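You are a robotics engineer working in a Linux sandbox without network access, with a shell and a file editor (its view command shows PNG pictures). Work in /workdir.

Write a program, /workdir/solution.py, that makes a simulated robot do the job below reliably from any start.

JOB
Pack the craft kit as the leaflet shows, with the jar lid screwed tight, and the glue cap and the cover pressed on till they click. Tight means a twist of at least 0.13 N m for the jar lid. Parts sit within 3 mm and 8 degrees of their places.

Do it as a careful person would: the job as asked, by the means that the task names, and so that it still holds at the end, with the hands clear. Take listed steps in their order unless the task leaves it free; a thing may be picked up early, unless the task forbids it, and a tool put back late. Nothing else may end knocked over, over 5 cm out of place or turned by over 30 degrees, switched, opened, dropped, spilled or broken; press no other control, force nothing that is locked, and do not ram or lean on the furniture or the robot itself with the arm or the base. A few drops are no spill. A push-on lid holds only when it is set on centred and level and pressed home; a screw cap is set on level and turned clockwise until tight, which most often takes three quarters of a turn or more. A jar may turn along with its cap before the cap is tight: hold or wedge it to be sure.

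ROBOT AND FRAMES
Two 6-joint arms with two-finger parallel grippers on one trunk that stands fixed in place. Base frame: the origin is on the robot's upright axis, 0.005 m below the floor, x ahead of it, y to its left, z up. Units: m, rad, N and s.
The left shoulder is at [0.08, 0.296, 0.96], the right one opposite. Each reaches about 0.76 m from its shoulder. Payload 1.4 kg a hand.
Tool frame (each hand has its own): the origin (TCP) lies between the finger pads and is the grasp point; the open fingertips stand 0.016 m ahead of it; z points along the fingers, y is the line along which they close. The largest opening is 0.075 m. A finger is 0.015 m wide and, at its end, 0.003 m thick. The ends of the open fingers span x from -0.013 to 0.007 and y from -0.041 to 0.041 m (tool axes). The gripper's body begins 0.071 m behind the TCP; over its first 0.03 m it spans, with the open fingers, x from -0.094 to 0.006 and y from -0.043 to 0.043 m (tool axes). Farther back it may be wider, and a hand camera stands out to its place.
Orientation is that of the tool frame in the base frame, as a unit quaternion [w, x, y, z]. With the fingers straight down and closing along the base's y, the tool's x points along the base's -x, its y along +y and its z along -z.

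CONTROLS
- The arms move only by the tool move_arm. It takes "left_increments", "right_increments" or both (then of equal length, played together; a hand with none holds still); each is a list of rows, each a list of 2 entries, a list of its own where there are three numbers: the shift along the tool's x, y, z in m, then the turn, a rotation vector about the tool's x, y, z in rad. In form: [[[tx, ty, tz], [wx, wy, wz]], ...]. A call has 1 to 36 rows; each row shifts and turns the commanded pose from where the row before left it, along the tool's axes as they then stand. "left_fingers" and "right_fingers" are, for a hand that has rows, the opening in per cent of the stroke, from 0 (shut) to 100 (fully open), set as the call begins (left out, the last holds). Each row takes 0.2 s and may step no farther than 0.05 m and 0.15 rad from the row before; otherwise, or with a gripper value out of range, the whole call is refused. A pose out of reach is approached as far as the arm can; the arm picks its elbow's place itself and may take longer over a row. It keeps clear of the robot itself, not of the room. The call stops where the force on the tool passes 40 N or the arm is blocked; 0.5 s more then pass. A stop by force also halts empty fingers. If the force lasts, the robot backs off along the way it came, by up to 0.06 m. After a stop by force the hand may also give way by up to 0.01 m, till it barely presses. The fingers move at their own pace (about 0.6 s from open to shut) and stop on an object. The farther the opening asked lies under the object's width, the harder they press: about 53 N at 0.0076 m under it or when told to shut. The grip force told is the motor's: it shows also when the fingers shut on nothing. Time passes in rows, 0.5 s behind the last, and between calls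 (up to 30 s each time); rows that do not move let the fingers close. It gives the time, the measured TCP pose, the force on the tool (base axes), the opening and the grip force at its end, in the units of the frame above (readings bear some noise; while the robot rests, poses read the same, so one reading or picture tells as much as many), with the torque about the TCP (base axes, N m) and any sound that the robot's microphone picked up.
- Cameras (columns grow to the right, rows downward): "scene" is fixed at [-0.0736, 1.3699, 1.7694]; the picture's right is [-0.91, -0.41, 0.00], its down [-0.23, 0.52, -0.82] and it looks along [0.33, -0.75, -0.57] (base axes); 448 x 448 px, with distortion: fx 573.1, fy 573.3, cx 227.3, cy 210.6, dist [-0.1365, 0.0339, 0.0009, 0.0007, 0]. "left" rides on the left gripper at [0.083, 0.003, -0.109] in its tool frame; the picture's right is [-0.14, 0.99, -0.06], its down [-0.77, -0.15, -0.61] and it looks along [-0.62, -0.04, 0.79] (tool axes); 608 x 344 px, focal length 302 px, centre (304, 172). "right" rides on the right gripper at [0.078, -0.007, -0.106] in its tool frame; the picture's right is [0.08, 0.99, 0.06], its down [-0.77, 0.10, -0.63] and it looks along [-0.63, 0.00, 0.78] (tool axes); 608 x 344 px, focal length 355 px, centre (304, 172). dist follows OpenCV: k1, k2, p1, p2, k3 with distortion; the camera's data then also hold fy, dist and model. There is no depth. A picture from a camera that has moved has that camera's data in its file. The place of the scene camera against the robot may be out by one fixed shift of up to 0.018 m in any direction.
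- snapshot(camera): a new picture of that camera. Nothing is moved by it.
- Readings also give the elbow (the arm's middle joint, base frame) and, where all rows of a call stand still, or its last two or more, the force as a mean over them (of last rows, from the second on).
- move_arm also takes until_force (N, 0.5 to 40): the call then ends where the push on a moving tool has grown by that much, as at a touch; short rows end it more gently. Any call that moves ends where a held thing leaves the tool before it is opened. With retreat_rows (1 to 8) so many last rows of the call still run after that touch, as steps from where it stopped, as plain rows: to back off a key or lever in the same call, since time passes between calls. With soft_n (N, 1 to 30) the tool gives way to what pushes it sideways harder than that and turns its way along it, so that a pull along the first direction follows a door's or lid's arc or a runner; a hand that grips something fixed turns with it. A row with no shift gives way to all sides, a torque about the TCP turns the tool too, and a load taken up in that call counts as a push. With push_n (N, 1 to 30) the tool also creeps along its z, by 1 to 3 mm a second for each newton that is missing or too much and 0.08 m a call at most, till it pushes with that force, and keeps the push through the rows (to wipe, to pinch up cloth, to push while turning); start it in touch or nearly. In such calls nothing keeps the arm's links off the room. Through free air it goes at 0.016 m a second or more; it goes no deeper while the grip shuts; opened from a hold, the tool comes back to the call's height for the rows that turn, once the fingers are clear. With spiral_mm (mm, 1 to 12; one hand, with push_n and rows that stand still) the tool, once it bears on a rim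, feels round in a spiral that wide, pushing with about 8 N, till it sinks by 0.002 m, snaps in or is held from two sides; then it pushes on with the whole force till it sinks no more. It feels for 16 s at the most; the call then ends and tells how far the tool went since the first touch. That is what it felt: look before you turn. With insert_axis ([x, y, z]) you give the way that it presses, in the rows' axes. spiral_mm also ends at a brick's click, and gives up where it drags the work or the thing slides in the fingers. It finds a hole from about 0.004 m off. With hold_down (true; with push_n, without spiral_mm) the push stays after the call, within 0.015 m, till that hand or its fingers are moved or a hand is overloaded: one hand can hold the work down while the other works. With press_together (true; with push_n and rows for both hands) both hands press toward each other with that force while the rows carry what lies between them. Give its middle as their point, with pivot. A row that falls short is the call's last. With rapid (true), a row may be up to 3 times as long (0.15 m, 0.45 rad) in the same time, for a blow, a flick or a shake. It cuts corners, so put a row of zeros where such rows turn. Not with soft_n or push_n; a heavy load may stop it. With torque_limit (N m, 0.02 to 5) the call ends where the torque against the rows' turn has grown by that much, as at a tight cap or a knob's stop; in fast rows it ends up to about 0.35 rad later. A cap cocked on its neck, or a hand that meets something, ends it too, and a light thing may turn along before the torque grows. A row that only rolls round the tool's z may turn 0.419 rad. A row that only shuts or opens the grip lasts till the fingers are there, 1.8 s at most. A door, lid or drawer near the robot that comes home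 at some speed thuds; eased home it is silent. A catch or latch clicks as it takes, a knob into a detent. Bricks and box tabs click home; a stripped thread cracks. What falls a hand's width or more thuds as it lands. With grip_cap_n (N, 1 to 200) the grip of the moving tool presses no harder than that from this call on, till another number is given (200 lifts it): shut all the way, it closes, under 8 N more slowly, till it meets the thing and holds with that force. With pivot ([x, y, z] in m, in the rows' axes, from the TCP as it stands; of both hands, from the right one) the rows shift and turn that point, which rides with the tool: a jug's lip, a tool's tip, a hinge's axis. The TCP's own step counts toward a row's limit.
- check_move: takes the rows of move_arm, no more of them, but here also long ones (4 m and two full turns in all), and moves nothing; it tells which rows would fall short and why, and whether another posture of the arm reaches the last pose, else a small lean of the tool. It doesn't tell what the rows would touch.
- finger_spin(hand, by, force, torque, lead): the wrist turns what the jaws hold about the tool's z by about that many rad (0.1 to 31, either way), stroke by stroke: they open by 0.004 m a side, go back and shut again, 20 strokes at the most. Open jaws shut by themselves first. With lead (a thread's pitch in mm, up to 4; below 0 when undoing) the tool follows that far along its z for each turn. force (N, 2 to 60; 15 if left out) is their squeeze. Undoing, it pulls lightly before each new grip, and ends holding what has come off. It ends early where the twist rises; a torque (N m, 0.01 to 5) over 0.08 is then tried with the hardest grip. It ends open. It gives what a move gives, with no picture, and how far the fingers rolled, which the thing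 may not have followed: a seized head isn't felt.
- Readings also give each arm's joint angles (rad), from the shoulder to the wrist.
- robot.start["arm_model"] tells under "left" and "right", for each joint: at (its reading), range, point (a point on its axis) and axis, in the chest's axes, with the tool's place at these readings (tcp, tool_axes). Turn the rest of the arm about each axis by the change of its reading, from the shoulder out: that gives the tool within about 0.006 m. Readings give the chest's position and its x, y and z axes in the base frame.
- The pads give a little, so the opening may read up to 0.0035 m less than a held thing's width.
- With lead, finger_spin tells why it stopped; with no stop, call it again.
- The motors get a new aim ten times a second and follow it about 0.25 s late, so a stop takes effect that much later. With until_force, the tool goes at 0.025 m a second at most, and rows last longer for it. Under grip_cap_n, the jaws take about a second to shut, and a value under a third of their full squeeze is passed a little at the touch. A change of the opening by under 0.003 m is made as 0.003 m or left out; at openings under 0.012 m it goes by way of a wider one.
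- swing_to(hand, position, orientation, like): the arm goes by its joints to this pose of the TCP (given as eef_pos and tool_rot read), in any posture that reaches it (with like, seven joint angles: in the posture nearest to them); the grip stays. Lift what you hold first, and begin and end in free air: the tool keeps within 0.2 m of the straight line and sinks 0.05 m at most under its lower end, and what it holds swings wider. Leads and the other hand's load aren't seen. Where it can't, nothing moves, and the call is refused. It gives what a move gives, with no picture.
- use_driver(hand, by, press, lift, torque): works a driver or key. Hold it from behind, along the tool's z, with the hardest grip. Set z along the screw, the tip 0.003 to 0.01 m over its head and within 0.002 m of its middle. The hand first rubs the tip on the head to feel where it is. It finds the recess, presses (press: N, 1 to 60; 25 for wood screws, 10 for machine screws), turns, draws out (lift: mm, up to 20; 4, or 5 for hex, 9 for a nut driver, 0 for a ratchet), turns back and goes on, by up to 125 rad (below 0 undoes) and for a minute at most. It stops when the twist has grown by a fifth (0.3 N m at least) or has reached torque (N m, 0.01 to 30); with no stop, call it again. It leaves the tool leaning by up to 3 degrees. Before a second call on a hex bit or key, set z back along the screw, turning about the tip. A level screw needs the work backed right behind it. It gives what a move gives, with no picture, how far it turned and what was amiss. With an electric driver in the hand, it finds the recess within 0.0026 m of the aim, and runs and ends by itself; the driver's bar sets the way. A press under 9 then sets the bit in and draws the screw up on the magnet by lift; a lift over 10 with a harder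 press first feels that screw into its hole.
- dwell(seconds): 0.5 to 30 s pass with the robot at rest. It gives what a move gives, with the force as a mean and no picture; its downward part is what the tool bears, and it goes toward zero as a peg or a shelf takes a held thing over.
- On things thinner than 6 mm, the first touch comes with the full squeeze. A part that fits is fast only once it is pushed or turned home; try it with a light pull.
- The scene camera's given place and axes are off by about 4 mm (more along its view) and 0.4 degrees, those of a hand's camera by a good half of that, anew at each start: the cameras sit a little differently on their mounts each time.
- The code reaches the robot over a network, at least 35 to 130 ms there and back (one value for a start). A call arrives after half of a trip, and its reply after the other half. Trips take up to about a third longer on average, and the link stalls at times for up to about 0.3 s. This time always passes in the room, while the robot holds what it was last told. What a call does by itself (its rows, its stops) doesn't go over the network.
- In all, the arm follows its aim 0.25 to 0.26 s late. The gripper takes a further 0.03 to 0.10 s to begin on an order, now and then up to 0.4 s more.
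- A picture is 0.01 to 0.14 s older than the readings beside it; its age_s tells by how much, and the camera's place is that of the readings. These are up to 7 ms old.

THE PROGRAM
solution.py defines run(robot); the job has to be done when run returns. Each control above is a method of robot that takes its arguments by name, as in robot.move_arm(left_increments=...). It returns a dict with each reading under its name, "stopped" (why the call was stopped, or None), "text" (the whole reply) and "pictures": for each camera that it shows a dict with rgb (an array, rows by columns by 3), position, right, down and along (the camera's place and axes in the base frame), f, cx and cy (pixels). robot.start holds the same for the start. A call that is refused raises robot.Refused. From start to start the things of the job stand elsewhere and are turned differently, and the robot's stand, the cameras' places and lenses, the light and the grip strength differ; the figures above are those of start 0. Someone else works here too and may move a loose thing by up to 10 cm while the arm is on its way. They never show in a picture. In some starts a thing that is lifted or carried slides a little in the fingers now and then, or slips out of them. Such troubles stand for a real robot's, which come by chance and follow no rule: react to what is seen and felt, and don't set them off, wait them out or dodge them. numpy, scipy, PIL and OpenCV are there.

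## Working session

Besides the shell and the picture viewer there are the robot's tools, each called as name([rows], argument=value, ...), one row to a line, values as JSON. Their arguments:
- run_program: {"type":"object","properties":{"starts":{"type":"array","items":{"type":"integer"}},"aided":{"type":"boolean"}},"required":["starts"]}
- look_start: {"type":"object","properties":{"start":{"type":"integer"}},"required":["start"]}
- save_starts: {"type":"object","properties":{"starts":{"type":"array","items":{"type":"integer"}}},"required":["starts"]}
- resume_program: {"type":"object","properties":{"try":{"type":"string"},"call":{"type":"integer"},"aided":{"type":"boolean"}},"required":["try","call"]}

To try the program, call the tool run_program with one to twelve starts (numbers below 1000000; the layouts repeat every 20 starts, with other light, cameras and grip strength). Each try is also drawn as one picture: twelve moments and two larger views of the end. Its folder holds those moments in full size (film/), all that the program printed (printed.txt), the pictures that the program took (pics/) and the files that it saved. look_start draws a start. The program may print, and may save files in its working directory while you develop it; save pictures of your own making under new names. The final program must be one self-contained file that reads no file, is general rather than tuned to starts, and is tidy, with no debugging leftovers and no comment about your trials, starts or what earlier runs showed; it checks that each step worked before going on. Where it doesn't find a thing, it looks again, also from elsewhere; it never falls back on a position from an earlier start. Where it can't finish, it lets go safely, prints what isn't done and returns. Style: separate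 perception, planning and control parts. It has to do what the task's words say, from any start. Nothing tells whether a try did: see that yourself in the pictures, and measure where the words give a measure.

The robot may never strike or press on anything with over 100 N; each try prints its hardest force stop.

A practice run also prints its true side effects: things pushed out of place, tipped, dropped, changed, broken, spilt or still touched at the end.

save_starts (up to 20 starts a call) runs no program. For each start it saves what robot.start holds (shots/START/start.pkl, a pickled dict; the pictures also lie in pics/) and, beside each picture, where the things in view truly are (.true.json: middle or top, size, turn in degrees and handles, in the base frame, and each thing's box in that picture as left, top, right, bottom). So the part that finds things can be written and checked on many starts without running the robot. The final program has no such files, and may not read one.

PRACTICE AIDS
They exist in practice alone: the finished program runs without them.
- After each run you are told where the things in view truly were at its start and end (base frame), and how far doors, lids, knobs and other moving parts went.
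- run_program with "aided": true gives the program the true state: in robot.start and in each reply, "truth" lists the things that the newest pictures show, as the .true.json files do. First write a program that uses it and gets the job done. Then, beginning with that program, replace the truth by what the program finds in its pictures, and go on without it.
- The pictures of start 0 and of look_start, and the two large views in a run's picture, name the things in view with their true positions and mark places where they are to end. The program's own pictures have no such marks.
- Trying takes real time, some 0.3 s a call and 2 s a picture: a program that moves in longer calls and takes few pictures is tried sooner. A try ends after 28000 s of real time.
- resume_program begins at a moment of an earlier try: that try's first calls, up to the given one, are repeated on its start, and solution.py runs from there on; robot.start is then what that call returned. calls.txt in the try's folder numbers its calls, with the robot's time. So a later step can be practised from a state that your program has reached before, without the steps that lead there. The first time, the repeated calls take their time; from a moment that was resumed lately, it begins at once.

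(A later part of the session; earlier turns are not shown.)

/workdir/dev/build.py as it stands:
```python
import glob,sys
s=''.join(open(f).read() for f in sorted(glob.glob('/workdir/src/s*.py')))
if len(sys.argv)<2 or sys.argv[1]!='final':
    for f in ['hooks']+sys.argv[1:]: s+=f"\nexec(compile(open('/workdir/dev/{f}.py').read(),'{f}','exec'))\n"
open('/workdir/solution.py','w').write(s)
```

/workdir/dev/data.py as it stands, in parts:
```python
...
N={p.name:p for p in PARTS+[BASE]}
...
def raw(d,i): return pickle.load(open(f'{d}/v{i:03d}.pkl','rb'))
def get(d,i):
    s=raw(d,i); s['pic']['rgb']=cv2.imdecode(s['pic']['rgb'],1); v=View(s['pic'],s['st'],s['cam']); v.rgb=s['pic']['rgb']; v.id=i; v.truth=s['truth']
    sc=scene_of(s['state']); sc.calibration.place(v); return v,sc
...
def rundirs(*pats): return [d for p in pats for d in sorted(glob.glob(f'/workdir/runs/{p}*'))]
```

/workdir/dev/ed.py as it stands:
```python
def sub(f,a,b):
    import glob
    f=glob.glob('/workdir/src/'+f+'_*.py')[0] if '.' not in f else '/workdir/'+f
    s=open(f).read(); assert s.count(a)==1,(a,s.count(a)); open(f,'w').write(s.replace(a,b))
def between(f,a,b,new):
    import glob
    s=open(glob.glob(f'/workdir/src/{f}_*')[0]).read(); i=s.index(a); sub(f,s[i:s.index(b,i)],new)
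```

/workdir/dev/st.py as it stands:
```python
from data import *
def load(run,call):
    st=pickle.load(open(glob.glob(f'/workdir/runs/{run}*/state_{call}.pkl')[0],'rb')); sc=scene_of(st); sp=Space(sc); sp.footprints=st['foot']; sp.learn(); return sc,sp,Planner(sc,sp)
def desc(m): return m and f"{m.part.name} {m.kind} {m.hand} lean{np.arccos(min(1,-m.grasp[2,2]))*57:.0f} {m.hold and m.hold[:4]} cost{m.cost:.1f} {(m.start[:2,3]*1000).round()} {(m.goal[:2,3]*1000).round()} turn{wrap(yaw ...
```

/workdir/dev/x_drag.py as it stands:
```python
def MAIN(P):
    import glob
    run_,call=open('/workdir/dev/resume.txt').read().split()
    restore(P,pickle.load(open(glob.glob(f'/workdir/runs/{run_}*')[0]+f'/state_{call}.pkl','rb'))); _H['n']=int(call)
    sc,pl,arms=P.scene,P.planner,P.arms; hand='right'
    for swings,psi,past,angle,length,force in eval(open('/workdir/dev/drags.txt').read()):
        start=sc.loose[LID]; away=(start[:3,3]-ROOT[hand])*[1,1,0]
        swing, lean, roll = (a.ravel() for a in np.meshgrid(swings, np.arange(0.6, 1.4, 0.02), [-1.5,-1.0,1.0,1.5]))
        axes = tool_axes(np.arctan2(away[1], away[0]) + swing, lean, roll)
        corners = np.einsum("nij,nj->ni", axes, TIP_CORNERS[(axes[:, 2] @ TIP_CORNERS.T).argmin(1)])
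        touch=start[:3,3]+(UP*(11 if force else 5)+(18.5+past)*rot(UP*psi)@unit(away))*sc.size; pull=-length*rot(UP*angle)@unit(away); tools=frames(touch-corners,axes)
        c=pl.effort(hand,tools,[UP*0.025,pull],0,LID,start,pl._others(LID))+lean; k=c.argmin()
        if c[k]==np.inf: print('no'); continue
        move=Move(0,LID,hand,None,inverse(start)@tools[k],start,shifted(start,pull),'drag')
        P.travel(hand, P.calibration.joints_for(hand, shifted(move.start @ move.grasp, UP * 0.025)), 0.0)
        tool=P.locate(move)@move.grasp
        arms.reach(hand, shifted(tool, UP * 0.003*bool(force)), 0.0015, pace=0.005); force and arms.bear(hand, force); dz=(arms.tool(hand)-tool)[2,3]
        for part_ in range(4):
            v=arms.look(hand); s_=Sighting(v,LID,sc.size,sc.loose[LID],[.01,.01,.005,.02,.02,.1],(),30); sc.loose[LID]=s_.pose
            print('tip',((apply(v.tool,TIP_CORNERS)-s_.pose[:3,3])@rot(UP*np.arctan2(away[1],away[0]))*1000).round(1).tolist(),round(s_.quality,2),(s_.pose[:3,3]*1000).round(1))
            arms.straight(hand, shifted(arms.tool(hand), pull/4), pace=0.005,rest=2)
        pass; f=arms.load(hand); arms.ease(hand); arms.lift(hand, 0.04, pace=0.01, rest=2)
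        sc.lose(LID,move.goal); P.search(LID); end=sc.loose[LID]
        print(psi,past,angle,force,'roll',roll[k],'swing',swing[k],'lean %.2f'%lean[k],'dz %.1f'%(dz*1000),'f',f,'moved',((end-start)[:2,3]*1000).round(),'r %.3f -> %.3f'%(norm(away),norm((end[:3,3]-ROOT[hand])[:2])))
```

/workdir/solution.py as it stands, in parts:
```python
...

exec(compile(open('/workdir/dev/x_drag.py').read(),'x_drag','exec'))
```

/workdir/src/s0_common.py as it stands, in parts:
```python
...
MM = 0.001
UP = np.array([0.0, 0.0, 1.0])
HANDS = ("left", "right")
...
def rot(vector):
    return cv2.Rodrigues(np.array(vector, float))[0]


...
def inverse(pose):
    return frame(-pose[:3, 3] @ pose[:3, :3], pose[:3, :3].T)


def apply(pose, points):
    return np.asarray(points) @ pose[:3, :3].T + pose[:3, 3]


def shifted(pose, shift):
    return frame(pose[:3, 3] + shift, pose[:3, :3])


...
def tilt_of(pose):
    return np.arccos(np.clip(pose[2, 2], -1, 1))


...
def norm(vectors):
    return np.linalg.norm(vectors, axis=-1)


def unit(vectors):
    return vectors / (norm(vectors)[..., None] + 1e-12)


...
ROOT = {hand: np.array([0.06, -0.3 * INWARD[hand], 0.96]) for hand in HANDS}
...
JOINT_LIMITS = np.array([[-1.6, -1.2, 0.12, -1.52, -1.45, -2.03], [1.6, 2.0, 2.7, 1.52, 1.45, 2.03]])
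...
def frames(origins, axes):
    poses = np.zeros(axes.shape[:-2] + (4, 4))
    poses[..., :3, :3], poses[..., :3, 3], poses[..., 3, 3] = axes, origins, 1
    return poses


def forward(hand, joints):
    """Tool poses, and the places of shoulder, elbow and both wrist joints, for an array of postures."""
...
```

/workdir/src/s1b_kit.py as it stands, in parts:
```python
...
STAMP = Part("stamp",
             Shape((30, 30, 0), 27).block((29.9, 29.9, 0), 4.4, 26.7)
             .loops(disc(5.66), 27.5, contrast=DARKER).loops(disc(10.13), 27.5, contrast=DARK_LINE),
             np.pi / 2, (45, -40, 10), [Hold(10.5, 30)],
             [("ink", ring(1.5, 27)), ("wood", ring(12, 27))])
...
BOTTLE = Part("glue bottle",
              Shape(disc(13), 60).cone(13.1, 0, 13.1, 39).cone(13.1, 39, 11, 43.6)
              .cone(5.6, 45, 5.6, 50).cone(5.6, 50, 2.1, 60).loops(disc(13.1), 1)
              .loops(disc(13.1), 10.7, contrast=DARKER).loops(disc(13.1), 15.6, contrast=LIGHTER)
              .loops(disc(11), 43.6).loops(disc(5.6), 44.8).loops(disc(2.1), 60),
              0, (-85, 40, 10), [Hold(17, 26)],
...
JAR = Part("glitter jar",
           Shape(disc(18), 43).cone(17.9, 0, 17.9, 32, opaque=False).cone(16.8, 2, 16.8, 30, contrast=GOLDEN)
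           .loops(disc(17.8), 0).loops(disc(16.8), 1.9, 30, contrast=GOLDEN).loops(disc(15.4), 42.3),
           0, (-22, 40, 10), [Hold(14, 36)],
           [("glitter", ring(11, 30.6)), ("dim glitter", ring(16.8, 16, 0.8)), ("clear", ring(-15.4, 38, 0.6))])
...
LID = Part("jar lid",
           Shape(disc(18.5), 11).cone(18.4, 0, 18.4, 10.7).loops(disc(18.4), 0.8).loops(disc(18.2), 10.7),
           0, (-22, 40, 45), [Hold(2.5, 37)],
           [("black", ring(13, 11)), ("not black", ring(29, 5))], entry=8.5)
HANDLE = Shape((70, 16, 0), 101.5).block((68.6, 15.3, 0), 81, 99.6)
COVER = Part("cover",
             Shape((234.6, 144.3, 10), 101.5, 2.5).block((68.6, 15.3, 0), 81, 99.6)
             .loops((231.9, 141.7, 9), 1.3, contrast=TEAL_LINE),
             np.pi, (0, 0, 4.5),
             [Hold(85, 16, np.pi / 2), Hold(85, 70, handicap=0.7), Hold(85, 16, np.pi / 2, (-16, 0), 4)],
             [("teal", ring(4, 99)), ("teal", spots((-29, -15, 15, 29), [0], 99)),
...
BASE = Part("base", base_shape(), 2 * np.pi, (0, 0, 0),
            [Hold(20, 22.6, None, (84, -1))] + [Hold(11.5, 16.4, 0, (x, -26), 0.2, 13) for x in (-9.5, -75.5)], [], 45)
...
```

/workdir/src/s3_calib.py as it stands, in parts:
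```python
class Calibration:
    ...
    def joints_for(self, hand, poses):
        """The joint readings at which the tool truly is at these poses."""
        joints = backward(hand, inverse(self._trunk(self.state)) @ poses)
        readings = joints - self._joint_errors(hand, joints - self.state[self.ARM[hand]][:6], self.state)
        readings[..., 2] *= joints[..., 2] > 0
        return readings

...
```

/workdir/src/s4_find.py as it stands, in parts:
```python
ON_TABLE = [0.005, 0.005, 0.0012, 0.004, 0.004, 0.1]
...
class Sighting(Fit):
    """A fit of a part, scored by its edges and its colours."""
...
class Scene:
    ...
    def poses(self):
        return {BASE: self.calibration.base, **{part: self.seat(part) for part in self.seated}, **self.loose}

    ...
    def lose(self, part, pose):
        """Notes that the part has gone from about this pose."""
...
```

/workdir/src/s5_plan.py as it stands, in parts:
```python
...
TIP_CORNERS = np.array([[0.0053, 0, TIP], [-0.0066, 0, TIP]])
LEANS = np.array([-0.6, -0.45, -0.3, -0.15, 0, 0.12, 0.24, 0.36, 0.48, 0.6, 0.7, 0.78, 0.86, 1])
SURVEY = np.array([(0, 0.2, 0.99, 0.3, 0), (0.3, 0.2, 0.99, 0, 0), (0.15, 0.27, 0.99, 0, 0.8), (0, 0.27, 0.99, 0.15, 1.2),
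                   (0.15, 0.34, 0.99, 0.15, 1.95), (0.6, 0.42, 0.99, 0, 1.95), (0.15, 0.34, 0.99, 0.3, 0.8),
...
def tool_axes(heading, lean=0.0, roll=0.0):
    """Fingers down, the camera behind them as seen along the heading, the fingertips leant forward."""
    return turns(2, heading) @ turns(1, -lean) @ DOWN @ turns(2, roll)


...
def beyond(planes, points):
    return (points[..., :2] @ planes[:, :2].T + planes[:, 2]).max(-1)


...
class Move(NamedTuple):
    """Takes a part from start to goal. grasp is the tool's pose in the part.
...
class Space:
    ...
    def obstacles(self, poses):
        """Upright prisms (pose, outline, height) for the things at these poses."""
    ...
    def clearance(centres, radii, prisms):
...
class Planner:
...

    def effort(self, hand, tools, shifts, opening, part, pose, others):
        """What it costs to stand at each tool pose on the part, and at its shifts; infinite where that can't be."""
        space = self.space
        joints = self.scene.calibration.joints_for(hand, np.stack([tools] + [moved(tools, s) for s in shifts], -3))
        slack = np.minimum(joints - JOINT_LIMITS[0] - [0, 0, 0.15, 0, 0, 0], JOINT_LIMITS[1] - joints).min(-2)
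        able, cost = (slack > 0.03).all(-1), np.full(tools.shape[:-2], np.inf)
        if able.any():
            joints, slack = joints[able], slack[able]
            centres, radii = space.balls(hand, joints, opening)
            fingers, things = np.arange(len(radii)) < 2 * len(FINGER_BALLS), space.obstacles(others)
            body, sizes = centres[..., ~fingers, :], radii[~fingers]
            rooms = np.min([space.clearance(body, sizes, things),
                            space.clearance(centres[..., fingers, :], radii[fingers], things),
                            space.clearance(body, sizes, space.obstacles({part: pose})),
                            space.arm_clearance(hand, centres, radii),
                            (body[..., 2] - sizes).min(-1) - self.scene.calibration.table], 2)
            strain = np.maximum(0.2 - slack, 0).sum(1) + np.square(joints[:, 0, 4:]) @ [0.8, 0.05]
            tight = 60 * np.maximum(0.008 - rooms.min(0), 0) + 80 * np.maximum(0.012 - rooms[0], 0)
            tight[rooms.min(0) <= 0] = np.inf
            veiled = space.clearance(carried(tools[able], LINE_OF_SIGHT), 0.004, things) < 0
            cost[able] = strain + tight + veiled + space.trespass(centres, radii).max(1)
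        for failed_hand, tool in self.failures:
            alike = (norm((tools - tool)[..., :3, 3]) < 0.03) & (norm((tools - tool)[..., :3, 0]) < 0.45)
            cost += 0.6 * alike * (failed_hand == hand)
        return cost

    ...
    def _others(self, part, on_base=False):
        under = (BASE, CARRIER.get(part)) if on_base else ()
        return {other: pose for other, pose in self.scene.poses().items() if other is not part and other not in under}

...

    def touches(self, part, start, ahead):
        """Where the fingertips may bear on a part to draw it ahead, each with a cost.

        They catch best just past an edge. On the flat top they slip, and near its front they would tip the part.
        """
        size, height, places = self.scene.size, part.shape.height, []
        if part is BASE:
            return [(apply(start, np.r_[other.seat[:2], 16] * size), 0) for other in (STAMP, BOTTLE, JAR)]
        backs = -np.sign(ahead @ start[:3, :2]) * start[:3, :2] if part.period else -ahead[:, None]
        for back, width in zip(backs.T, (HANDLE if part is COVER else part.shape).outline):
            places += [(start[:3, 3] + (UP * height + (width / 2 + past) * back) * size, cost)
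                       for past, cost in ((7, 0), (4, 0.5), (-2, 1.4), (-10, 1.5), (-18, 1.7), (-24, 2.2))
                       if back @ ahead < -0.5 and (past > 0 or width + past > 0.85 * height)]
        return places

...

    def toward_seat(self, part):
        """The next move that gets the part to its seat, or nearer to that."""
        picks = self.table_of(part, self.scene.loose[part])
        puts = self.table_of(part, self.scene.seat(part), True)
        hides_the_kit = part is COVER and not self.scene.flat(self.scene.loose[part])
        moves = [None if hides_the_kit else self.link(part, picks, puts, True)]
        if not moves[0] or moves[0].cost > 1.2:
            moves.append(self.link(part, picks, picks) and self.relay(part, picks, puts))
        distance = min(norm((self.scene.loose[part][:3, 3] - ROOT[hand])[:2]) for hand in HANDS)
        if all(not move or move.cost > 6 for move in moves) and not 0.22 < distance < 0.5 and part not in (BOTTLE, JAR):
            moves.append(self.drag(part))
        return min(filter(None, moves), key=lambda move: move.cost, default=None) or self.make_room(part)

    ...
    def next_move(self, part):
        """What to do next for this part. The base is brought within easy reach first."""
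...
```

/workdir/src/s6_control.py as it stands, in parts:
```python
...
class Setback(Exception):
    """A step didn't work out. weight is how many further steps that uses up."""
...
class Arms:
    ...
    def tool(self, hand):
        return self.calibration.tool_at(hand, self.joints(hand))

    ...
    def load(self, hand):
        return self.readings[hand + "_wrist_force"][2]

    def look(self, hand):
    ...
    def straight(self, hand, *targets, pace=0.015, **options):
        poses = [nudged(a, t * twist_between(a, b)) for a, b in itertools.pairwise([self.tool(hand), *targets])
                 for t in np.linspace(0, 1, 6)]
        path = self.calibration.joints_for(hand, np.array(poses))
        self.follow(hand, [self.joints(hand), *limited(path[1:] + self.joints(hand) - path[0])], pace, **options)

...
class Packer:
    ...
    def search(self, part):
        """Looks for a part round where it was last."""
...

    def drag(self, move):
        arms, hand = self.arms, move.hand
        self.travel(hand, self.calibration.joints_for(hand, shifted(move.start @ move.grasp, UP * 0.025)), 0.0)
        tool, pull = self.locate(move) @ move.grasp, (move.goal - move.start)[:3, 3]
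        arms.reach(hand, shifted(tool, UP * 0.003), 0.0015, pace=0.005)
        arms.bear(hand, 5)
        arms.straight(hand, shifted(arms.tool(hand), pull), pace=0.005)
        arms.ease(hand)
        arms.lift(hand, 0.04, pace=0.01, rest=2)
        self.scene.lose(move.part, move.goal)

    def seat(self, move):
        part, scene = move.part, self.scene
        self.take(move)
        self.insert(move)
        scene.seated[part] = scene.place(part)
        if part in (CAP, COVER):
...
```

View /workdir/v/a.png

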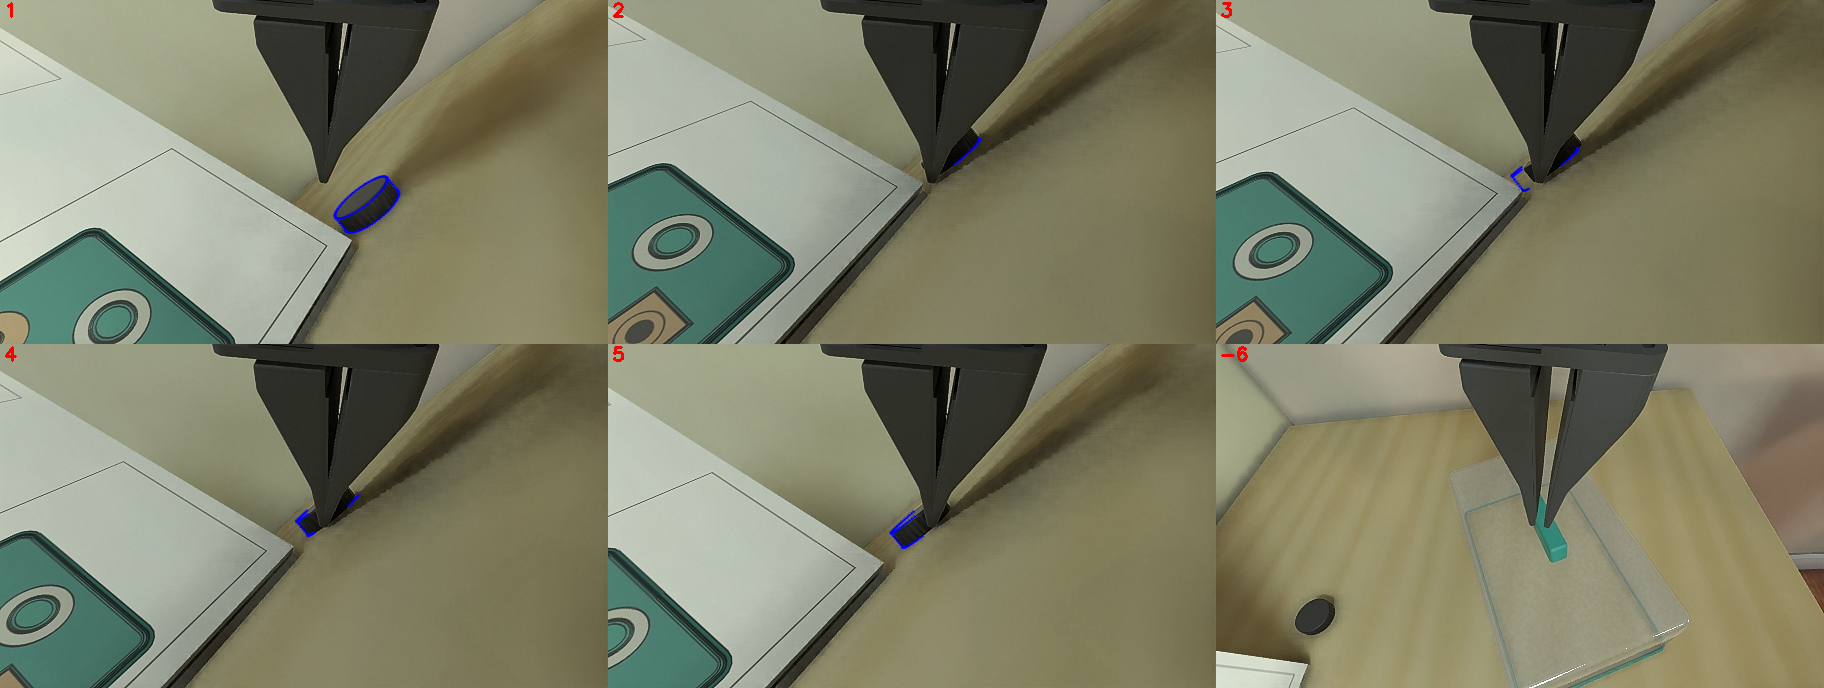

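```bash
cd /workdir/dev; cat > t_x.py <<'E'
from data import *
np.set_printoptions(suppress=True,precision=1,linewidth=200)
for run,i in (('036',1),('033',1),('031_start160',139),('031_start160',141),('029_start120',142),('024_start100',123)):
    v,sc=get(rundirs(run)[0],i); P=sc.loose[LID]; t=[t for t in v.truth if t['name']=='jar lid'][0]
    print(run,i,'believed',P[:3,3]*1000,'true',np.array(t['centre'])*1000,t['size'],t['foot_top_z'],sc.size, 'tool',v.tool[:3,3]*1000,'reading',np.array(raw(rundirs(run)[0],i)['st']['right_eef_pos'])*1000)
    for lw in (ON_TABLE,[.01,.01,.005,.02,.02,.1],[.03,.03,.03,.03,.03,.1]):
        s=Sighting(v,LID,sc.size,P,lw,(),30); s=Sighting(v,LID,sc.size,s.pose,lw,(),0) if lw is not ON_TABLE else s; print('    ',(s.pose-P)[:3,3]*1000,round(s.quality,2),round(tilt_of(s.pose)*57,1))
E
python t_x.py
```

```text
036 1 believed [ 772.2 -142.6  744.4] true [ 780. -135.  750.] [0.035, 0.035, 0.01] [0.745, 0.755] 0.0009490037514784444 tool [ 756.8 -124.4  783.1] reading [ 760.7 -115.2  794.1]
     [ 0.8  2.9 -2.7] 0.78 0.2
     [ 1.4  2.2 -2.9] 0.8 0.9
     [ 1.4  2.2 -2.9] 0.8 0.9
033 1 believed [ 772.2 -142.6  744.4] true [ 780. -135.  750.] [0.035, 0.035, 0.01] [0.745, 0.755] 0.0009490037514784444 tool [ 768.  -128.3  786.9] reading [ 773.5 -119.4  801.4]
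     [ 1.6  1.1 -1.6] 0.72 0.0
     [ 1.6  1.2 -1.6] 0.71 0.1
     [ 1.5  1.1 -1.6] 0.72 0.2
031_start160 139 believed [ 772.2 -142.6  744.4] true [ 780. -135.  750.] [0.035, 0.035, 0.01] [0.745, 0.755] 0.0009490037514784444 tool [ 759.  -145.8  789.3] reading [ 763.4 -137.6  800.7]
     [ 0.7  2.2 -2.2] 0.77 0.1
     [ 1.4  1.8 -2.4] 0.79 0.7
     [ 1.3  1.8 -2.4] 0.79 0.7
031_start160 141 believed [ 775.3 -143.6  744.3] true [ 781. -135.  750.] [0.035, 0.035, 0.01] [0.745, 0.755] 0.0009490037514784444 tool [ 763.2 -146.3  792.3] reading [ 767.5 -138.2  803.8]
     [-1.5  3.5 -1.8] 0.8 0.2
     [-1.   3.2 -1.9] 0.81 0.7
     [-1.   3.2 -1.9] 0.81 0.7
029_start120 142 believed [ 775.3 -140.2  744.2] true [ 780. -135.  750.] [0.035, 0.035, 0.01] [0.745, 0.755] 0.0009486338451437229 tool [ 762.9 -141.3  788.8] reading [ 768.3 -133.2  800.7]
     [-0.7 -0.2 -0.4] 0.75 0.2
     [-1.  -0.6 -0.3] 0.75 0.7
     [-1.  -0.6 -0.3] 0.75 0.7
024_start100 123 believed [ 775.2 -138.8  746. ] true [ 780. -135.  750.] [0.035, 0.035, 0.01] [0.745, 0.755] 0.0009491997093094823 tool [ 763.9 -140.1  795.1] reading [ 769.5 -132.1  808.3]
     [-0.8 -3.9 -2.3] 0.74 0.2
     [-0.8 -3.7 -2.4] 0.75 0.8
     [-0.8 -3.7 -2.4] 0.75 0.8
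```

```bash
cd /workdir/dev; python - <<'E'
import pickle
s=pickle.load(open('/workdir/shots/0/start.pkl','rb'))
m=s['arm_model']['right']; J=m['joints'] if 'joints' in m else m
print([(j['at'],j['range']) for j in J])
E
cat > t_x.py <<'E'
from st import *
np.set_printoptions(suppress=True,precision=3,linewidth=200)
sc,sp,pl=load('031_start160',379); start=sc.loose[LID]; hand='right'
away=(start[:3,3]-ROOT[hand])*[1,1,0]
for lim in (0.12,0.05,0,-0.05):
 JOINT_LIMITS[0,2]=lim
 for others in ({},pl._others(LID)):
  swing,lean, roll = (a.ravel() for a in np.meshgrid([-.3,-.15,0,.15,.3],np.arange(0.8, 1.4, 0.02), np.arange(-2,2.01,0.1)))
  axes = tool_axes(np.arctan2(away[1], away[0]) + swing, lean, roll)
  corners = np.einsum("nij,nj->ni", axes, TIP_CORNERS[(axes[:, 2] @ TIP_CORNERS.T).argmin(1)]); best=None
  for r in np.arange(0,0.04,0.001):
    T=frames(start[:3,3]+UP*10.4*MM+r*unit(away)-corners,axes); c=pl.effort(hand,T,[UP*0.025],0,LID,start,others); k=c.argmin()
    if c[k]<np.inf: best=(round(r*1000-17.5,3),c[k].round(2),swing[k],lean[k].round(2),roll[k].round(1),sc.calibration.joints_for(hand,T[k]))
  print(lim,len(others),*best)
E
python t_x.py
```

```text
0.12 0 5.5 0.76 -0.3 1.14 1.1 [ 0.232  1.559  0.314 -0.135 -0.261  1.193]
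0.12 12 5.5 1.46 -0.3 1.14 1.1 [ 0.232  1.559  0.314 -0.135 -0.261  1.193]
0.05 0 8.5 0.77 -0.3 1.14 1.1 [ 0.232  1.598  0.233 -0.093 -0.261  1.193]
0.05 12 8.5 1.29 -0.3 1.14 1.1 [ 0.232  1.598  0.233 -0.093 -0.261  1.193]
0 0 9.5 0.76 -0.3 1.14 1.1 [ 0.232  1.614  0.199 -0.075 -0.261  1.193]
0 12 9.5 1.21 -0.3 1.14 1.1 [ 0.232  1.614  0.199 -0.075 -0.261  1.193]
-0.05 0 10.5 0.76 -0.3 1.14 1.1 [ 0.232  1.633  0.159 -0.054 -0.261  1.193]
-0.05 12 10.5 1.15 -0.3 1.14 1.1 [ 0.232  1.633  0.159 -0.054 -0.261  1.193]Traceback (most recent call last):
  File "<stdin>", line 4, in <module>
TypeError: string indices must be integers, not 'str'
```

```bash
cd /workdir/dev; python - <<'E'
import re
s=open('x_drag.py').read()
s=re.sub(r"        for part_ in range.*?pass;","        arms.straight(hand, shifted(arms.tool(hand), pull), pace=0.005);",s,flags=re.S).replace('[-1.5,-1.0,1.0,1.5]','[-1.5,-1.1,1.1,1.5]').replace("hand='right'","hand='right'; JOINT_LIMITS[0,2]=0.04")
open('x_drag.py','w').write(s)
import pickle
s=pickle.load(open('/workdir/shots/0/start.pkl','rb')); print(str(s['arm_model']['right'])[:700])
E
echo "[([-.3,-.15,0,.15],0,4,0,0.008,5),([-.3,-.15,0,.15],0,2,0,0.008,5),([-.3,-.15,0,.15],0,0,0,0.008,5),([-.3,-.15,0,.15],0.5,3,0.4,0.01,5),([-.3,-.15,0,.15],-0.5,3,-0.4,0.01,5),([-.3,-.15,0,.15],0,7,0,0.03,5)]" > drags.txt
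```

```text
{'at': [-0.34872, 0.10332, 0.0, 1.79629, 1.24634, 1.58005, -0.34366], 'range': [[-2.58309, 3.01942], [-1.53589, 2.05949], [0.0, 0.0], [0.03491, 3.05433], [-1.53589, 1.53589], [0.03491, 3.10669], [-2.05949, 2.05949]], 'point': [[0.06, -0.3, -0.0409], [0.0788, -0.3068, 0.0], [0.0788, -0.3068, 0.0], [0.1044, -0.3161, 0.2626], [0.3405, -0.402, 0.2403], [0.3774, -0.4154, 0.1661], [0.34, -0.4021, 0.131]], 'axis': [[0.0, 0.0, 1.0], [0.3417, 0.9398, 0.0], [0.0, 0.0, 0.0], [0.3417, 0.9398, 0.0], [0.3417, 0.9398, 0.0], [-0.9398, 0.3416, 0.0044], [-0.0072, -0.0071, -0.9999]], 'slides': [False, False, False, False, False, False, False], 'tcp': [0.295, -0.4028, 0.0003], 'tool_axes': [[-1.0, 0.005, 0.0072
```

resume_program(try="031_start160", call=379, aided=true)

```text
start 160: the program ran to its end; ended at 685 s after 43 calls; force stops 0; side effects: none; picture: runs/037_start160/film.png
truly, at the start (base frame, m): kit base middle [0.588, 0.074, 0.764], turned -92.0 degrees; chalk pastel middle [0.464, 0.04, 0.752], turned -100.0 degrees; chalk pastel middle [0.415, -0.121, 0.752], turned 105.0 degrees; chalk pastel middle [0.414, 0.426, 0.752], turned 3.0 degrees; chalk pastel middle [0.472, 0.243, 0.752], turned -157.0 degrees; glue bottle middle [0.67, 0.228, 0.773], turned 165.0 degrees; glitter jar middle [0.417, 0.175, 0.765], turned -108.0 degrees; yarn spool middle [0.345, 0.202, 0.765], turned -150.0 degrees; sticker roll middle [0.47, -0.014, 0.754], turned 114.0 degrees; stamp block middle [0.578, 0.331, 0.758], turned -127.0 degrees; bottle cap middle [0.363, -0.214, 0.754], turned -15.0 degrees; jar lid middle [0.78, -0.135, 0.75], turned 38.0 degrees; kit cover middle [0.546, -0.215, 0.793], turned -65.0 degrees; jupiter ball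 middle [0.536, 0.598, 0.78], turned -100.0 degrees
truly, at the end (base frame, m): kit base middle [0.401, 0.058, 0.764], turned -86.0 degrees; chalk pastel middle [0.369, 0.144, 0.762], turned -86.0 degrees; chalk pastel middle [0.372, 0.112, 0.762], turned -86.0 degrees; chalk pastel middle [0.374, 0.081, 0.762], turned 94.0 degrees; chalk pastel middle [0.377, 0.05, 0.762], turned -86.0 degrees; glue bottle middle [0.433, 0.142, 0.783], turned 125.0 degrees; glitter jar middle [0.437, 0.082, 0.775], turned -86.0 degrees; yarn spool middle [0.442, 0.023, 0.781], turned -134.0 degrees; sticker roll middle [0.406, -0.022, 0.771], turned 84.0 degrees; stamp block middle [0.366, 0.012, 0.767], turned 94.0 degrees; bottle cap middle [0.433, 0.142, 0.807], turned 40.0 degrees; jar lid middle [0.776, -0.136, 0.75], turned 39.0 degrees; kit cover middle [0.546, -0.215, 0.793], turned -65.0 degrees; leaflet middle [0.85, 0.134, 0.888], turned -85.0 degrees
0 4 0 5 roll 1.1 swing -0.3 lean 1.10 dz -0.1 f 1.5 moved [ 2. -1.] r 0.729 -> 0.731
0 2 0 5 roll -1.1 swing 0.15 lean 1.10 dz 0.3 f -1.7 moved [-2. -1.] r 0.731 -> 0.729
0 0 0 5 roll 1.1 swing -0.3 lean 1.06 dz -1.6 f 2.1 moved [-0.  0.] r 0.729 -> 0.729
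0.5 3 0.4 5 roll 1.1 swing -0.3 lean 1.06 dz 3.4 f -3.0 moved [-1. -1.] r 0.729 -> 0.728
-0.5 3 -0.4 5 roll 1.1 swing -0.3 lean 1.06 dz 2.5 f -2.1 moved [-0. -0.] r 0.728 -> 0.728
no
```

```bash
cd /workdir/dev; cut -c1-100 ../runs/037_start160/log.txt | grep -v "pic\|n2[0-9]" | head -32
```

```text
  #380 move l n11 t599.6 [ 245.3  272.6 1041.7] F [ 0.  -1.2 -2.6] Mz 0.01 o 0.02  
  #381 move r n19 t604.1 [ 783.9 -136.2  801.8] F [-7.5 -2.2  2.1] Mz 0.05 o 0.0  
    fit 1 jar lid q0.83 c0.74 sh1.00 n126 [ 2.   2.6 -2.7 -0.1 -0.1 -0. ]
  #383 move r n9 t606.8 [ 786.7 -130.7  778.1] F [ 4.2  1.3 -0.7] Mz 0.06 o 0.0  
  #384 move r n2 t607.9 [ 785.8 -130.7  778.3] F [ 4.5  0.1 -1.9] Mz -0.03 o 0.0  
  #385 move r n5 t609.5 [ 783.4 -131.4  773.5] F [1.3 0.1 5.1] Mz -0.02 o 0.0  
  #386 move r n5 t611.1 [ 777.4 -132.8  772.6] F [7.7 1.5 1.5] Mz 0.0 o 0.0  
  #387 move r n9 t613.6 [ 766.5 -134.6  784.5] F [-0.6 -0.3 -2.1] Mz -0.04 o 0.0  
  #388 move r n13 t616.9 [ 537.3 -159.8  934.7] F [ 1.3  1.2 -0.6] Mz 0.02 o 0.004  
 FIND {'jar lid': [774.0, -144.0]}
  #390 move r n30 t623.9 [ 785.  -130.   807.7] F [-6.8 -2.4  2. ] Mz 0.03 o 0.0  
    fit 3 jar lid q0.71 c0.66 sh1.00 n127 [-0.6  1.7 -1.6  0.   0.1 -0. ]
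  #392 move r n9 t626.5 [ 783.5 -128.9  780.8] F [-0.3  0.1  1.1] Mz -0.03 o 0.0  
  #393 move r n5 t628.2 [ 783.8 -128.5  777.8] F [-5.6 -2.6  4.4] Mz 0.05 o 0.0  
  #394 move r n5 t629.8 [ 776.7 -131.   777.9] F [ 7.2  3.2 -1.7] Mz -0.02 o 0.0  
  #395 move r n9 t632.2 [ 771.4 -133.1  802. ] F [-1.1  0.1 -1.4] Mz 0.0 o 0.0  
  #396 move r n30 t639.0 [ 538.3 -158.8  938.3] F [-3.3  0.  -1.4] Mz 0.03 o 0.004  
 FIND {'jar lid': [772.0, -144.0]}
  #398 move r n13 t642.7 [ 779.7 -136.9  800.4] F [ 1.1  0.4 -0.3] Mz -0.01 o 0.0  
    fit 5 jar lid q0.81 c0.76 sh1.00 n127 [ 1.   3.7 -1.4 -0.1 -0.1 -0. ]
  #400 move r n8 t645.1 [ 779.9 -132.5  777.1] F [-6.3 -0.7  1.8] Mz -0.02 o 0.0  
  #401 move r n5 t646.8 [ 779.7 -132.5  774.7] F [3.1 0.2 2.2] Mz 0.01 o 0.0  
  #402 move r n5 t648.4 [ 779.9 -132.6  773.5] F [2.9 0.  3.5] Mz 0.03 o 0.0  
  #403 move r n5 t650.0 [ 773.2 -133.7  773.9] F [7.4 0.6 2.1] Mz -0.01 o 0.0  
  #404 move r n9 t652.4 [ 763.8 -135.7  791.4] F [ 7.6  1.6 -1.3] Mz -0.04 o 0.0  
  #405 move r n13 t655.8 [ 537.7 -160.1  936.2] F [-0.3  0.4 -2.2] Mz 0.02 o 0.004  
 FIND {'jar lid': [772.0, -144.0]}
  #407 move r n13 t659.4 [ 777.9 -126.7  800.4] F [ 5.4  1.  -0.6] Mz 0.04 o 0.0  
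    fit 7 jar lid q0.81 c0.72 sh1.00 n128 [-0.1  3.4 -1.4 -0.1 -0.1 -0. ]
  #409 move r n8 t661.8 [ 778.7 -121.2  781.5] F [-5.9 -1.2  2.4] Mz 0.04 o 0.0  
  #410 move r n2 t662.9 [ 778.1 -121.8  778.6] F [-5.4 -2.   3.3] Mz 0.03 o 0.0  
  #411 move r n5 t664.5 [ 770.5 -126.8  776.9] F [ 7.9  2.1 -3. ] Mz -0.04 o 0.0  
```

```bash
cd /workdir/dev; python - <<'E'
s=open('x_drag.py').read()
s=s.replace("hand='right'; ","hand='right'; arms.load=lambda h:arms.readings[h+'_wrist_force'][2]+0.28*arms.readings[h+'_wrist_force'][0]; ")
open('x_drag.py','w').write(s)
E
echo "[([-.3,-.15,0,.15],0,4,0,0.016,5),([-.3,-.15,0,.15],0,1,0,0.016,5),([-.3,-.15,0,.15],0.5,3,0.4,0.016,5),([-.3,-.15,0,.15],-0.5,3,-0.4,0.016,5),([-.3,-.15,0,.15],0,7,0,0.016,5),([-.3,-.15,0,.15],0,4,0,0.016,5),([-.3,-.15,0,.15],0,10,0,0.016,5)]" > drags.txt
```

```text
(no output)
```

resume_program(try="031_start160", call=379, aided=true)

```text
start 160: the program ran to its end; ended at 729 s after 58 calls; force stops 0; side effects: none; picture: runs/038_start160/film.png
truly, at the start (base frame, m): kit base middle [0.588, 0.074, 0.764], turned -92.0 degrees; chalk pastel middle [0.464, 0.04, 0.752], turned -100.0 degrees; chalk pastel middle [0.415, -0.121, 0.752], turned 105.0 degrees; chalk pastel middle [0.414, 0.426, 0.752], turned 3.0 degrees; chalk pastel middle [0.472, 0.243, 0.752], turned -157.0 degrees; glue bottle middle [0.67, 0.228, 0.773], turned 165.0 degrees; glitter jar middle [0.417, 0.175, 0.765], turned -108.0 degrees; yarn spool middle [0.345, 0.202, 0.765], turned -150.0 degrees; sticker roll middle [0.47, -0.014, 0.754], turned 114.0 degrees; stamp block middle [0.578, 0.331, 0.758], turned -127.0 degrees; bottle cap middle [0.363, -0.214, 0.754], turned -15.0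 degrees; jar lid middle [0.78, -0.135, 0.75], turned 38.0 degrees; kit cover middle [0.546, -0.215, 0.793], turned -65.0 degrees; jupiter ball middle [0.536, 0.598, 0.78], turned -100.0 degrees
truly, at the end (base frame, m): kit base middle [0.401, 0.058, 0.764], turned -86.0 degrees; chalk pastel middle [0.369, 0.144, 0.762], turned -86.0 degrees; chalk pastel middle [0.372, 0.112, 0.762], turned -86.0 degrees; chalk pastel middle [0.374, 0.081, 0.762], turned 94.0 degrees; chalk pastel middle [0.377, 0.05, 0.762], turned -86.0 degrees; glue bottle middle [0.433, 0.142, 0.783], turned 125.0 degrees; glitter jar middle [0.437, 0.082, 0.775], turned -86.0 degrees; yarn spool middle [0.442, 0.023, 0.781], turned -134.0 degrees; sticker roll middle [0.406, -0.022, 0.771], turned 84.0 degrees; stamp block middle [0.366, 0.012, 0.767], turned 94.0 degrees; bottle cap middle [0.433, 0.142, 0.807], turned 40.0 degrees; jar lid middle [0.671, -0.157, 0.75], turned 32.0 degrees; kit cover middle [0.546, -0.215, 0.793], turned -65.0 degrees; leaflet middle [0.85, 0.134, 0.888], turned -85.0 degrees
no
0 1 0 5 roll -1.1 swing 0.15 lean 1.08 dz 0.1 f 3.8200000000000003 moved [-1. -2.] r 0.729 -> 0.728
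0.5 3 0.4 5 roll 1.1 swing -0.3 lean 1.06 dz -0.0 f 2.56 moved [-15.  -8.] r 0.728 -> 0.711
-0.5 3 -0.4 5 roll 1.1 swing -0.3 lean 0.96 dz -2.2 f 2.7359999999999998 moved [-24.   4.] r 0.711 -> 0.689
0 7 0 5 roll -1.5 swing 0.0 lean 0.86 dz -3.7 f 4.096 moved [-28.  -6.] r 0.689 -> 0.661
0 4 0 5 roll -1.5 swing 0.0 lean 0.68 dz -3.1 f 4.476000000000001 moved [-25.  -8.] r 0.661 -> 0.635
0 10 0 5 roll -1.5 swing -0.3 lean 0.68 dz -2.7 f 3.5040000000000004 moved [-15.  -2.] r 0.635 -> 0.620
```

```bash
cd /workdir/dev; cat > e_.py <<'E'
from ed import *
between('s5','    def touches(self','    def toward_seat(','''    def touches(self, part, start, pull):
        """Where the fingertips may bear on a part for this pull, each with a cost.

        They catch best just past an edge. On the flat top they may slip, and near its front they would tip the part.
        """
        size, height, ahead, places = self.scene.size, part.shape.height, unit(pull), []
        if part is BASE:
            return [(apply(start, np.r_[other.seat[:2], 16] * size), 0) for other in (STAMP, BOTTLE, JAR)]
        backs = -np.sign(ahead @ start[:3, :2]) * start[:3, :2] if part.period else -ahead[:, None]
        for back, width in zip(backs.T, (HANDLE if part is COVER else part.shape).outline):
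            places += [(start[:3, 3] + (UP * height + (width / 2 + past) * back) * size, cost)
                       for past, cost in ((7, 0), (4, 0.5), (3, 0.9), (-2, 3), (-10, 3.1), (-16, 3.3))
                       if back @ ahead < -0.5 and (past > 0 or width + past > 0.5 * height + norm(pull) / size)]
        return places

    def drag(self, part, others=None):
        """The cheapest way to draw a part into easier reach with the closed fingertips on top of it."""
        scene, moves = self.scene, []
        start, others = scene.poses()[part], self._others(part) if others is None else others
        swing, lean, roll = (a.ravel() for a in np.meshgrid(*DRAG_ATTITUDES))
        for hand in HANDS:
            away = (start[:3, 3] - ROOT[hand]) * [1, 1, 0]
            ahead = unit(away) * np.sign(0.3 - norm(away))
            axes = tool_axes(np.arctan2(away[1], away[0]) + swing, lean, roll)
            corners = np.einsum("nij,nj->ni", axes, TIP_CORNERS[(axes[:, 2] @ TIP_CORNERS.T).argmin(1)])
            for angle, length in itertools.product((0, -0.4, 0.4, -0.8, 0.8), (0.08, 0.05, 0.03, 0.014)):
                pull = length * rot(UP * angle) @ ahead
                rims = apply(start, part.shape.rim * scene.size) + np.linspace(0.3, 1, 5)[:, None, None] * pull
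                if (self.space.clearance(rims, 0.0, self.space.obstacles(others)).min() < 0.012 or
                        beyond(self.space.table_planes, rims).max() > 0.02):
                    continue
                for touch, risk in self.touches(part, start, pull):
                    tools = frames(touch - corners, axes)
                    cost = self.effort(hand, tools, [UP * 0.025, pull], 0, part, start, others, reserve=0.06)
                    cost += risk * (0.6 + 10 * length) + np.abs(lean) + 0.1 * np.abs(roll) + abs(angle) - 10 * length
                    if cost.min() < np.inf:
                        moves.append(Move(5 + cost.min(), part, hand, None, inverse(start) @ tools[cost.argmin()],
                                          start, shifted(start, pull), "drag"))
        return min(moves, key=lambda move: move.cost, default=None)

''')
sub('s5','''    def effort(self, hand, tools, shifts, opening, part, pose, others):
        """What it costs to stand at each tool pose on the part, and at its shifts; infinite where that can't be."""''','''    def effort(self, hand, tools, shifts, opening, part, pose, others, reserve=0.15):
        """What it costs to stand at each tool pose on the part, and at its shifts; infinite where that can't be.

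        reserve is how much the elbow stays bent, for later corrections.
        """''')
sub('s5','[0, 0, 0.15, 0, 0, 0]','[0, 0, reserve, 0, 0, 0]')
sub('s5','SURVEY = ','''DRAG_ATTITUDES = ([-0.3, -0.15, 0, 0.15, 0.3],  # swings, leans and rolls
                  np.r_[-0.8:1:0.08, 1:1.17:0.02], [-1.9, -1.5, -1.1, -0.7, 0, 0.7, 1.1, 1.5, 1.9])
SURVEY = ''')
sub('s6','''        return self.readings[hand + "_wrist_force"][2]
''','''        """How hard the tool presses down. Along a stretched arm, the force read is mostly the joints' friction."""
        joints, force = self.joints(hand), np.array(self.readings[hand + "_wrist_force"])
        shoulder, _, wrist, _ = forward(hand, joints)[1]
        along = (wrist - shoulder) / norm((wrist - shoulder)[:2])
        return force[2] - (joints[2] < 0.8) * along[2] * (force[:2] @ along[:2])
''')
sub('s6','''        self.scene.lose(move.part, move.goal)

''','''        scene.lose(move.part, move.goal)
        if move.part is not BASE:
            self.search(move.part)
            if (scene.loose.get(move.part, move.goal) - move.start)[:3, 3] @ unit(pull) < 0.006:
                raise Setback(f"the {move.part.name} didn't come along", 0)

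''')
sub('s6','''    def drag(self, move):
        arms, hand = self.arms, move.hand''','''    def drag(self, move):
        scene, arms, hand = self.scene, self.arms, move.hand''')
E
python e_.py; cat > t_x.py <<'E'
from st import *
import time
for run,call,n in (('031_start160',379,'jar lid'),('029_start120',386,'jar lid'),('024_start100',369,'jar lid'),('031_start158',382,'jar lid'),('029_start127',464,'cover'),('029_start123',139,'yellow chalk'),('031_start158',151,'grey chalk'),('024_start118',517,'cover')):
    try: sc,sp,pl=load(run,call)
    except Exception as e: print(run,e); continue
    t=time.time(); m=pl.next_move(N[n]); T=m.start@m.grasp; print(run,desc(m),((apply(T,TIP_CORNERS)-m.start[:3,3])*1000).round().tolist(),'%.1f s'%(time.time()-t))
E
python t_x.py
```

```text
031_start160 jar lid drag right lean60 None cost7.5 [ 772. -143.] [ 765. -154.] turn0 [[13.0, 21.0, 10.0], [14.0, 10.0, 15.0]] 2.5 s
029_start120 jar lid drag right lean62 None cost7.8 [ 775. -140.] [ 768. -152.] turn0 [[13.0, 21.0, 10.0], [14.0, 10.0, 15.0]] 2.1 s
024_start100 jar lid drag right lean62 None cost7.8 [ 775. -139.] [ 768. -151.] turn0 [[13.0, 21.0, 10.0], [14.0, 10.0, 15.0]] 2.0 s
031_start158 jar lid drag left lean46 None cost7.1 [175. 227.] [185. 178.] turn0 [[-9.0, 13.0, 11.0], [-5.0, 24.0, 11.0]] 9.9 s
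029_start127 cover drag right lean62 None cost5.8 [ 774. -310.] [ 744. -309.] turn0 [[12.0, 8.0, 98.0], [18.0, 8.0, 109.0]] 1.5 s
029_start123 yellow chalk drag left lean60 None cost5.7 [768. 254.] [688. 259.] turn0 [[14.0, -1.0, 14.0], [17.0, -11.0, 19.0]] 5.4 s
031_start158 grey chalk drag left lean60 None cost5.4 [707.  21.] [634.  52.] turn0 [[24.0, -31.0, 15.0], [20.0, -42.0, 19.0]] 10.2 s
024_start118 cover drag right lean60 None cost5.4 [ 742. -152.] [ 664. -169.] turn0 [[40.0, 7.0, 99.0], [44.0, -4.0, 103.0]] 2.8 s
```

```bash
cd /workdir/dev; cat > e_.py <<'E'
from ed import *
sub('s5','0.1 * np.abs(roll) + abs(angle) - 10 * length','0.1 * np.abs(roll) + 2 * angle**2 - 10 * length')
E
python e_.py; sed -i "s/,('029_start127'.*)):/):/" t_x.py; python t_x.py; python build.py x_res
```

```text
031_start160 jar lid drag right lean63 None cost7.9 [ 772. -143.] [ 761. -151.] turn0 [[20.0, 14.0, 10.0], [21.0, 3.0, 15.0]] 2.5 s
029_start120 jar lid drag right lean62 None cost8.2 [ 775. -140.] [ 768. -152.] turn0 [[13.0, 21.0, 10.0], [14.0, 10.0, 15.0]] 2.0 s
024_start100 jar lid drag right lean62 None cost8.3 [ 775. -139.] [ 768. -151.] turn0 [[13.0, 21.0, 10.0], [14.0, 10.0, 15.0]] 2.1 s
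031_start158 jar lid drag left lean46 None cost7.6 [175. 227.] [185. 178.] turn0 [[-9.0, 13.0, 11.0], [-5.0, 24.0, 11.0]] 10.2 s
```

resume_program(try="031_start160", call=379, aided=true)

```text
start 160: the program ran to its end; ended at 1147 s after 298 calls; force stops 0; side effects: none; picture: runs/039_start160/film.png
truly, at the start (base frame, m): kit base middle [0.588, 0.074, 0.764], turned -92.0 degrees; chalk pastel middle [0.464, 0.04, 0.752], turned -100.0 degrees; chalk pastel middle [0.415, -0.121, 0.752], turned 105.0 degrees; chalk pastel middle [0.414, 0.426, 0.752], turned 3.0 degrees; chalk pastel middle [0.472, 0.243, 0.752], turned -157.0 degrees; glue bottle middle [0.67, 0.228, 0.773], turned 165.0 degrees; glitter jar middle [0.417, 0.175, 0.765], turned -108.0 degrees; yarn spool middle [0.345, 0.202, 0.765], turned -150.0 degrees; sticker roll middle [0.47, -0.014, 0.754], turned 114.0 degrees; stamp block middle [0.578, 0.331, 0.758], turned -127.0 degrees; bottle cap middle [0.363, -0.214, 0.754], turned -15.0 degrees; jar lid middle [0.78, -0.135, 0.75], turned 38.0 degrees; kit cover middle [0.546, -0.215, 0.793], turned -65.0 degrees; jupiter ball middle [0.536, 0.598, 0.78], turned -100.0 degrees
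truly, at the end (base frame, m): kit base middle [0.398, 0.058, 0.764], turned -86.0 degrees; chalk pastel middle [0.367, 0.143, 0.762], turned -86.0 degrees; chalk pastel middle [0.37, 0.112, 0.762], turned -86.0 degrees; chalk pastel middle [0.372, 0.081, 0.762], turned 94.0 degrees; chalk pastel middle [0.374, 0.05, 0.762], turned -86.0 degrees; glue bottle middle [0.43, 0.142, 0.783], turned 126.0 degrees; glitter jar middle [0.435, 0.082, 0.775], turned -140.0 degrees; yarn spool middle [0.44, 0.023, 0.781], turned -135.0 degrees; sticker roll middle [0.403, -0.022, 0.771], turned 84.0 degrees; stamp block middle [0.363, 0.012, 0.767], turned 94.0 degrees; bottle cap middle [0.43, 0.142, 0.807], turned 40.0 degrees; jar lid middle [0.435, 0.082, 0.793], turned -62.0 degrees; kit cover middle [0.398, 0.058, 0.798], turned -86.0 degrees
lost sight of the cover or its seat
lost sight of the cover or its seat
```

```bash
cd /workdir/dev; grep "MOVE\|SETBACK\|END\|gaugeS" ../runs/039*/log.txt | cut -c1-120
```

```text
MOVE @379 jar lid drag right lean63 wNone cost7.9 [ 772.2 -142.6] [ 760.8 -150.7] cpu3
MOVE @389 jar lid drag right lean57 wNone cost6.4 [ 756.6 -151. ] [ 742.9 -153.9] cpu7
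MOVE @398 jar lid drag right lean55 wNone cost5.8 [ 735.5 -155.5] [ 706.2 -161.8] cpu13
MOVE @407 jar lid drag right lean36 wNone cost6.2 [ 699.2 -162.2] [ 685.5 -165.2] cpu19
MOVE @419 cover relay right lean49 w70 cost4.5 [ 541.7 -218.7] [600. 100.] cpu25
MOVE @436 jar lid relay right lean40 w37 cost1.6 [ 667.3 -168.6] [375. 250.] cpu27
MOVE @453 jar lid seat left lean0 w37 cost0.0 [376.1 256.6] [434.4  78.4] cpu28
 gaugeS [ 0.1  0.1  3.8 -0.2 -0.2 -0. ] TRUE [-0.5 -0.4] z[ 4.3 15.3] tilt0 yaw124.0
MOVE @476 jar lid screw left lean0 w37 cost-2.0 [434.2  77.9] [434.2  77.9] cpu30
MOVE @493 jar lid screw left lean0 w37 cost-2.0 [434.3  78.6] [434.3  78.6] cpu31
MOVE @508 jar lid screw left lean0 w37 cost-2.0 [434.2  78.9] [434.2  78.9] cpu32
MOVE @523 jar lid screw left lean0 w37 cost-2.0 [434.   79.1] [434.   79.1] cpu33
MOVE @567 cover relay left lean34 w16 cost1.6 [603.9 105.1] [475. 275.] cpu34
MOVE @587 cover seat left lean0 w16 cost0.0 [476.9 275.4] [396.5  56.1] cpu37
SETBACK lost sight of the cover or its seat
MOVE @618 cover seat left lean0 w16 cost0.6 [477.  275.5] [395.8  57. ] cpu42
SETBACK lost sight of the cover or its seat
MOVE @647 cover seat left lean27 w16 cost0.7 [477.1 275.2] [395.3  57.5] cpu46
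 gaugeS [ 0.6  0.3  2.7  0.1  0.5 -0.4] TRUE [ 1.  -0.1] z[ 1.7 98.7] tilt0 yaw0.0
END [] cpu48
```

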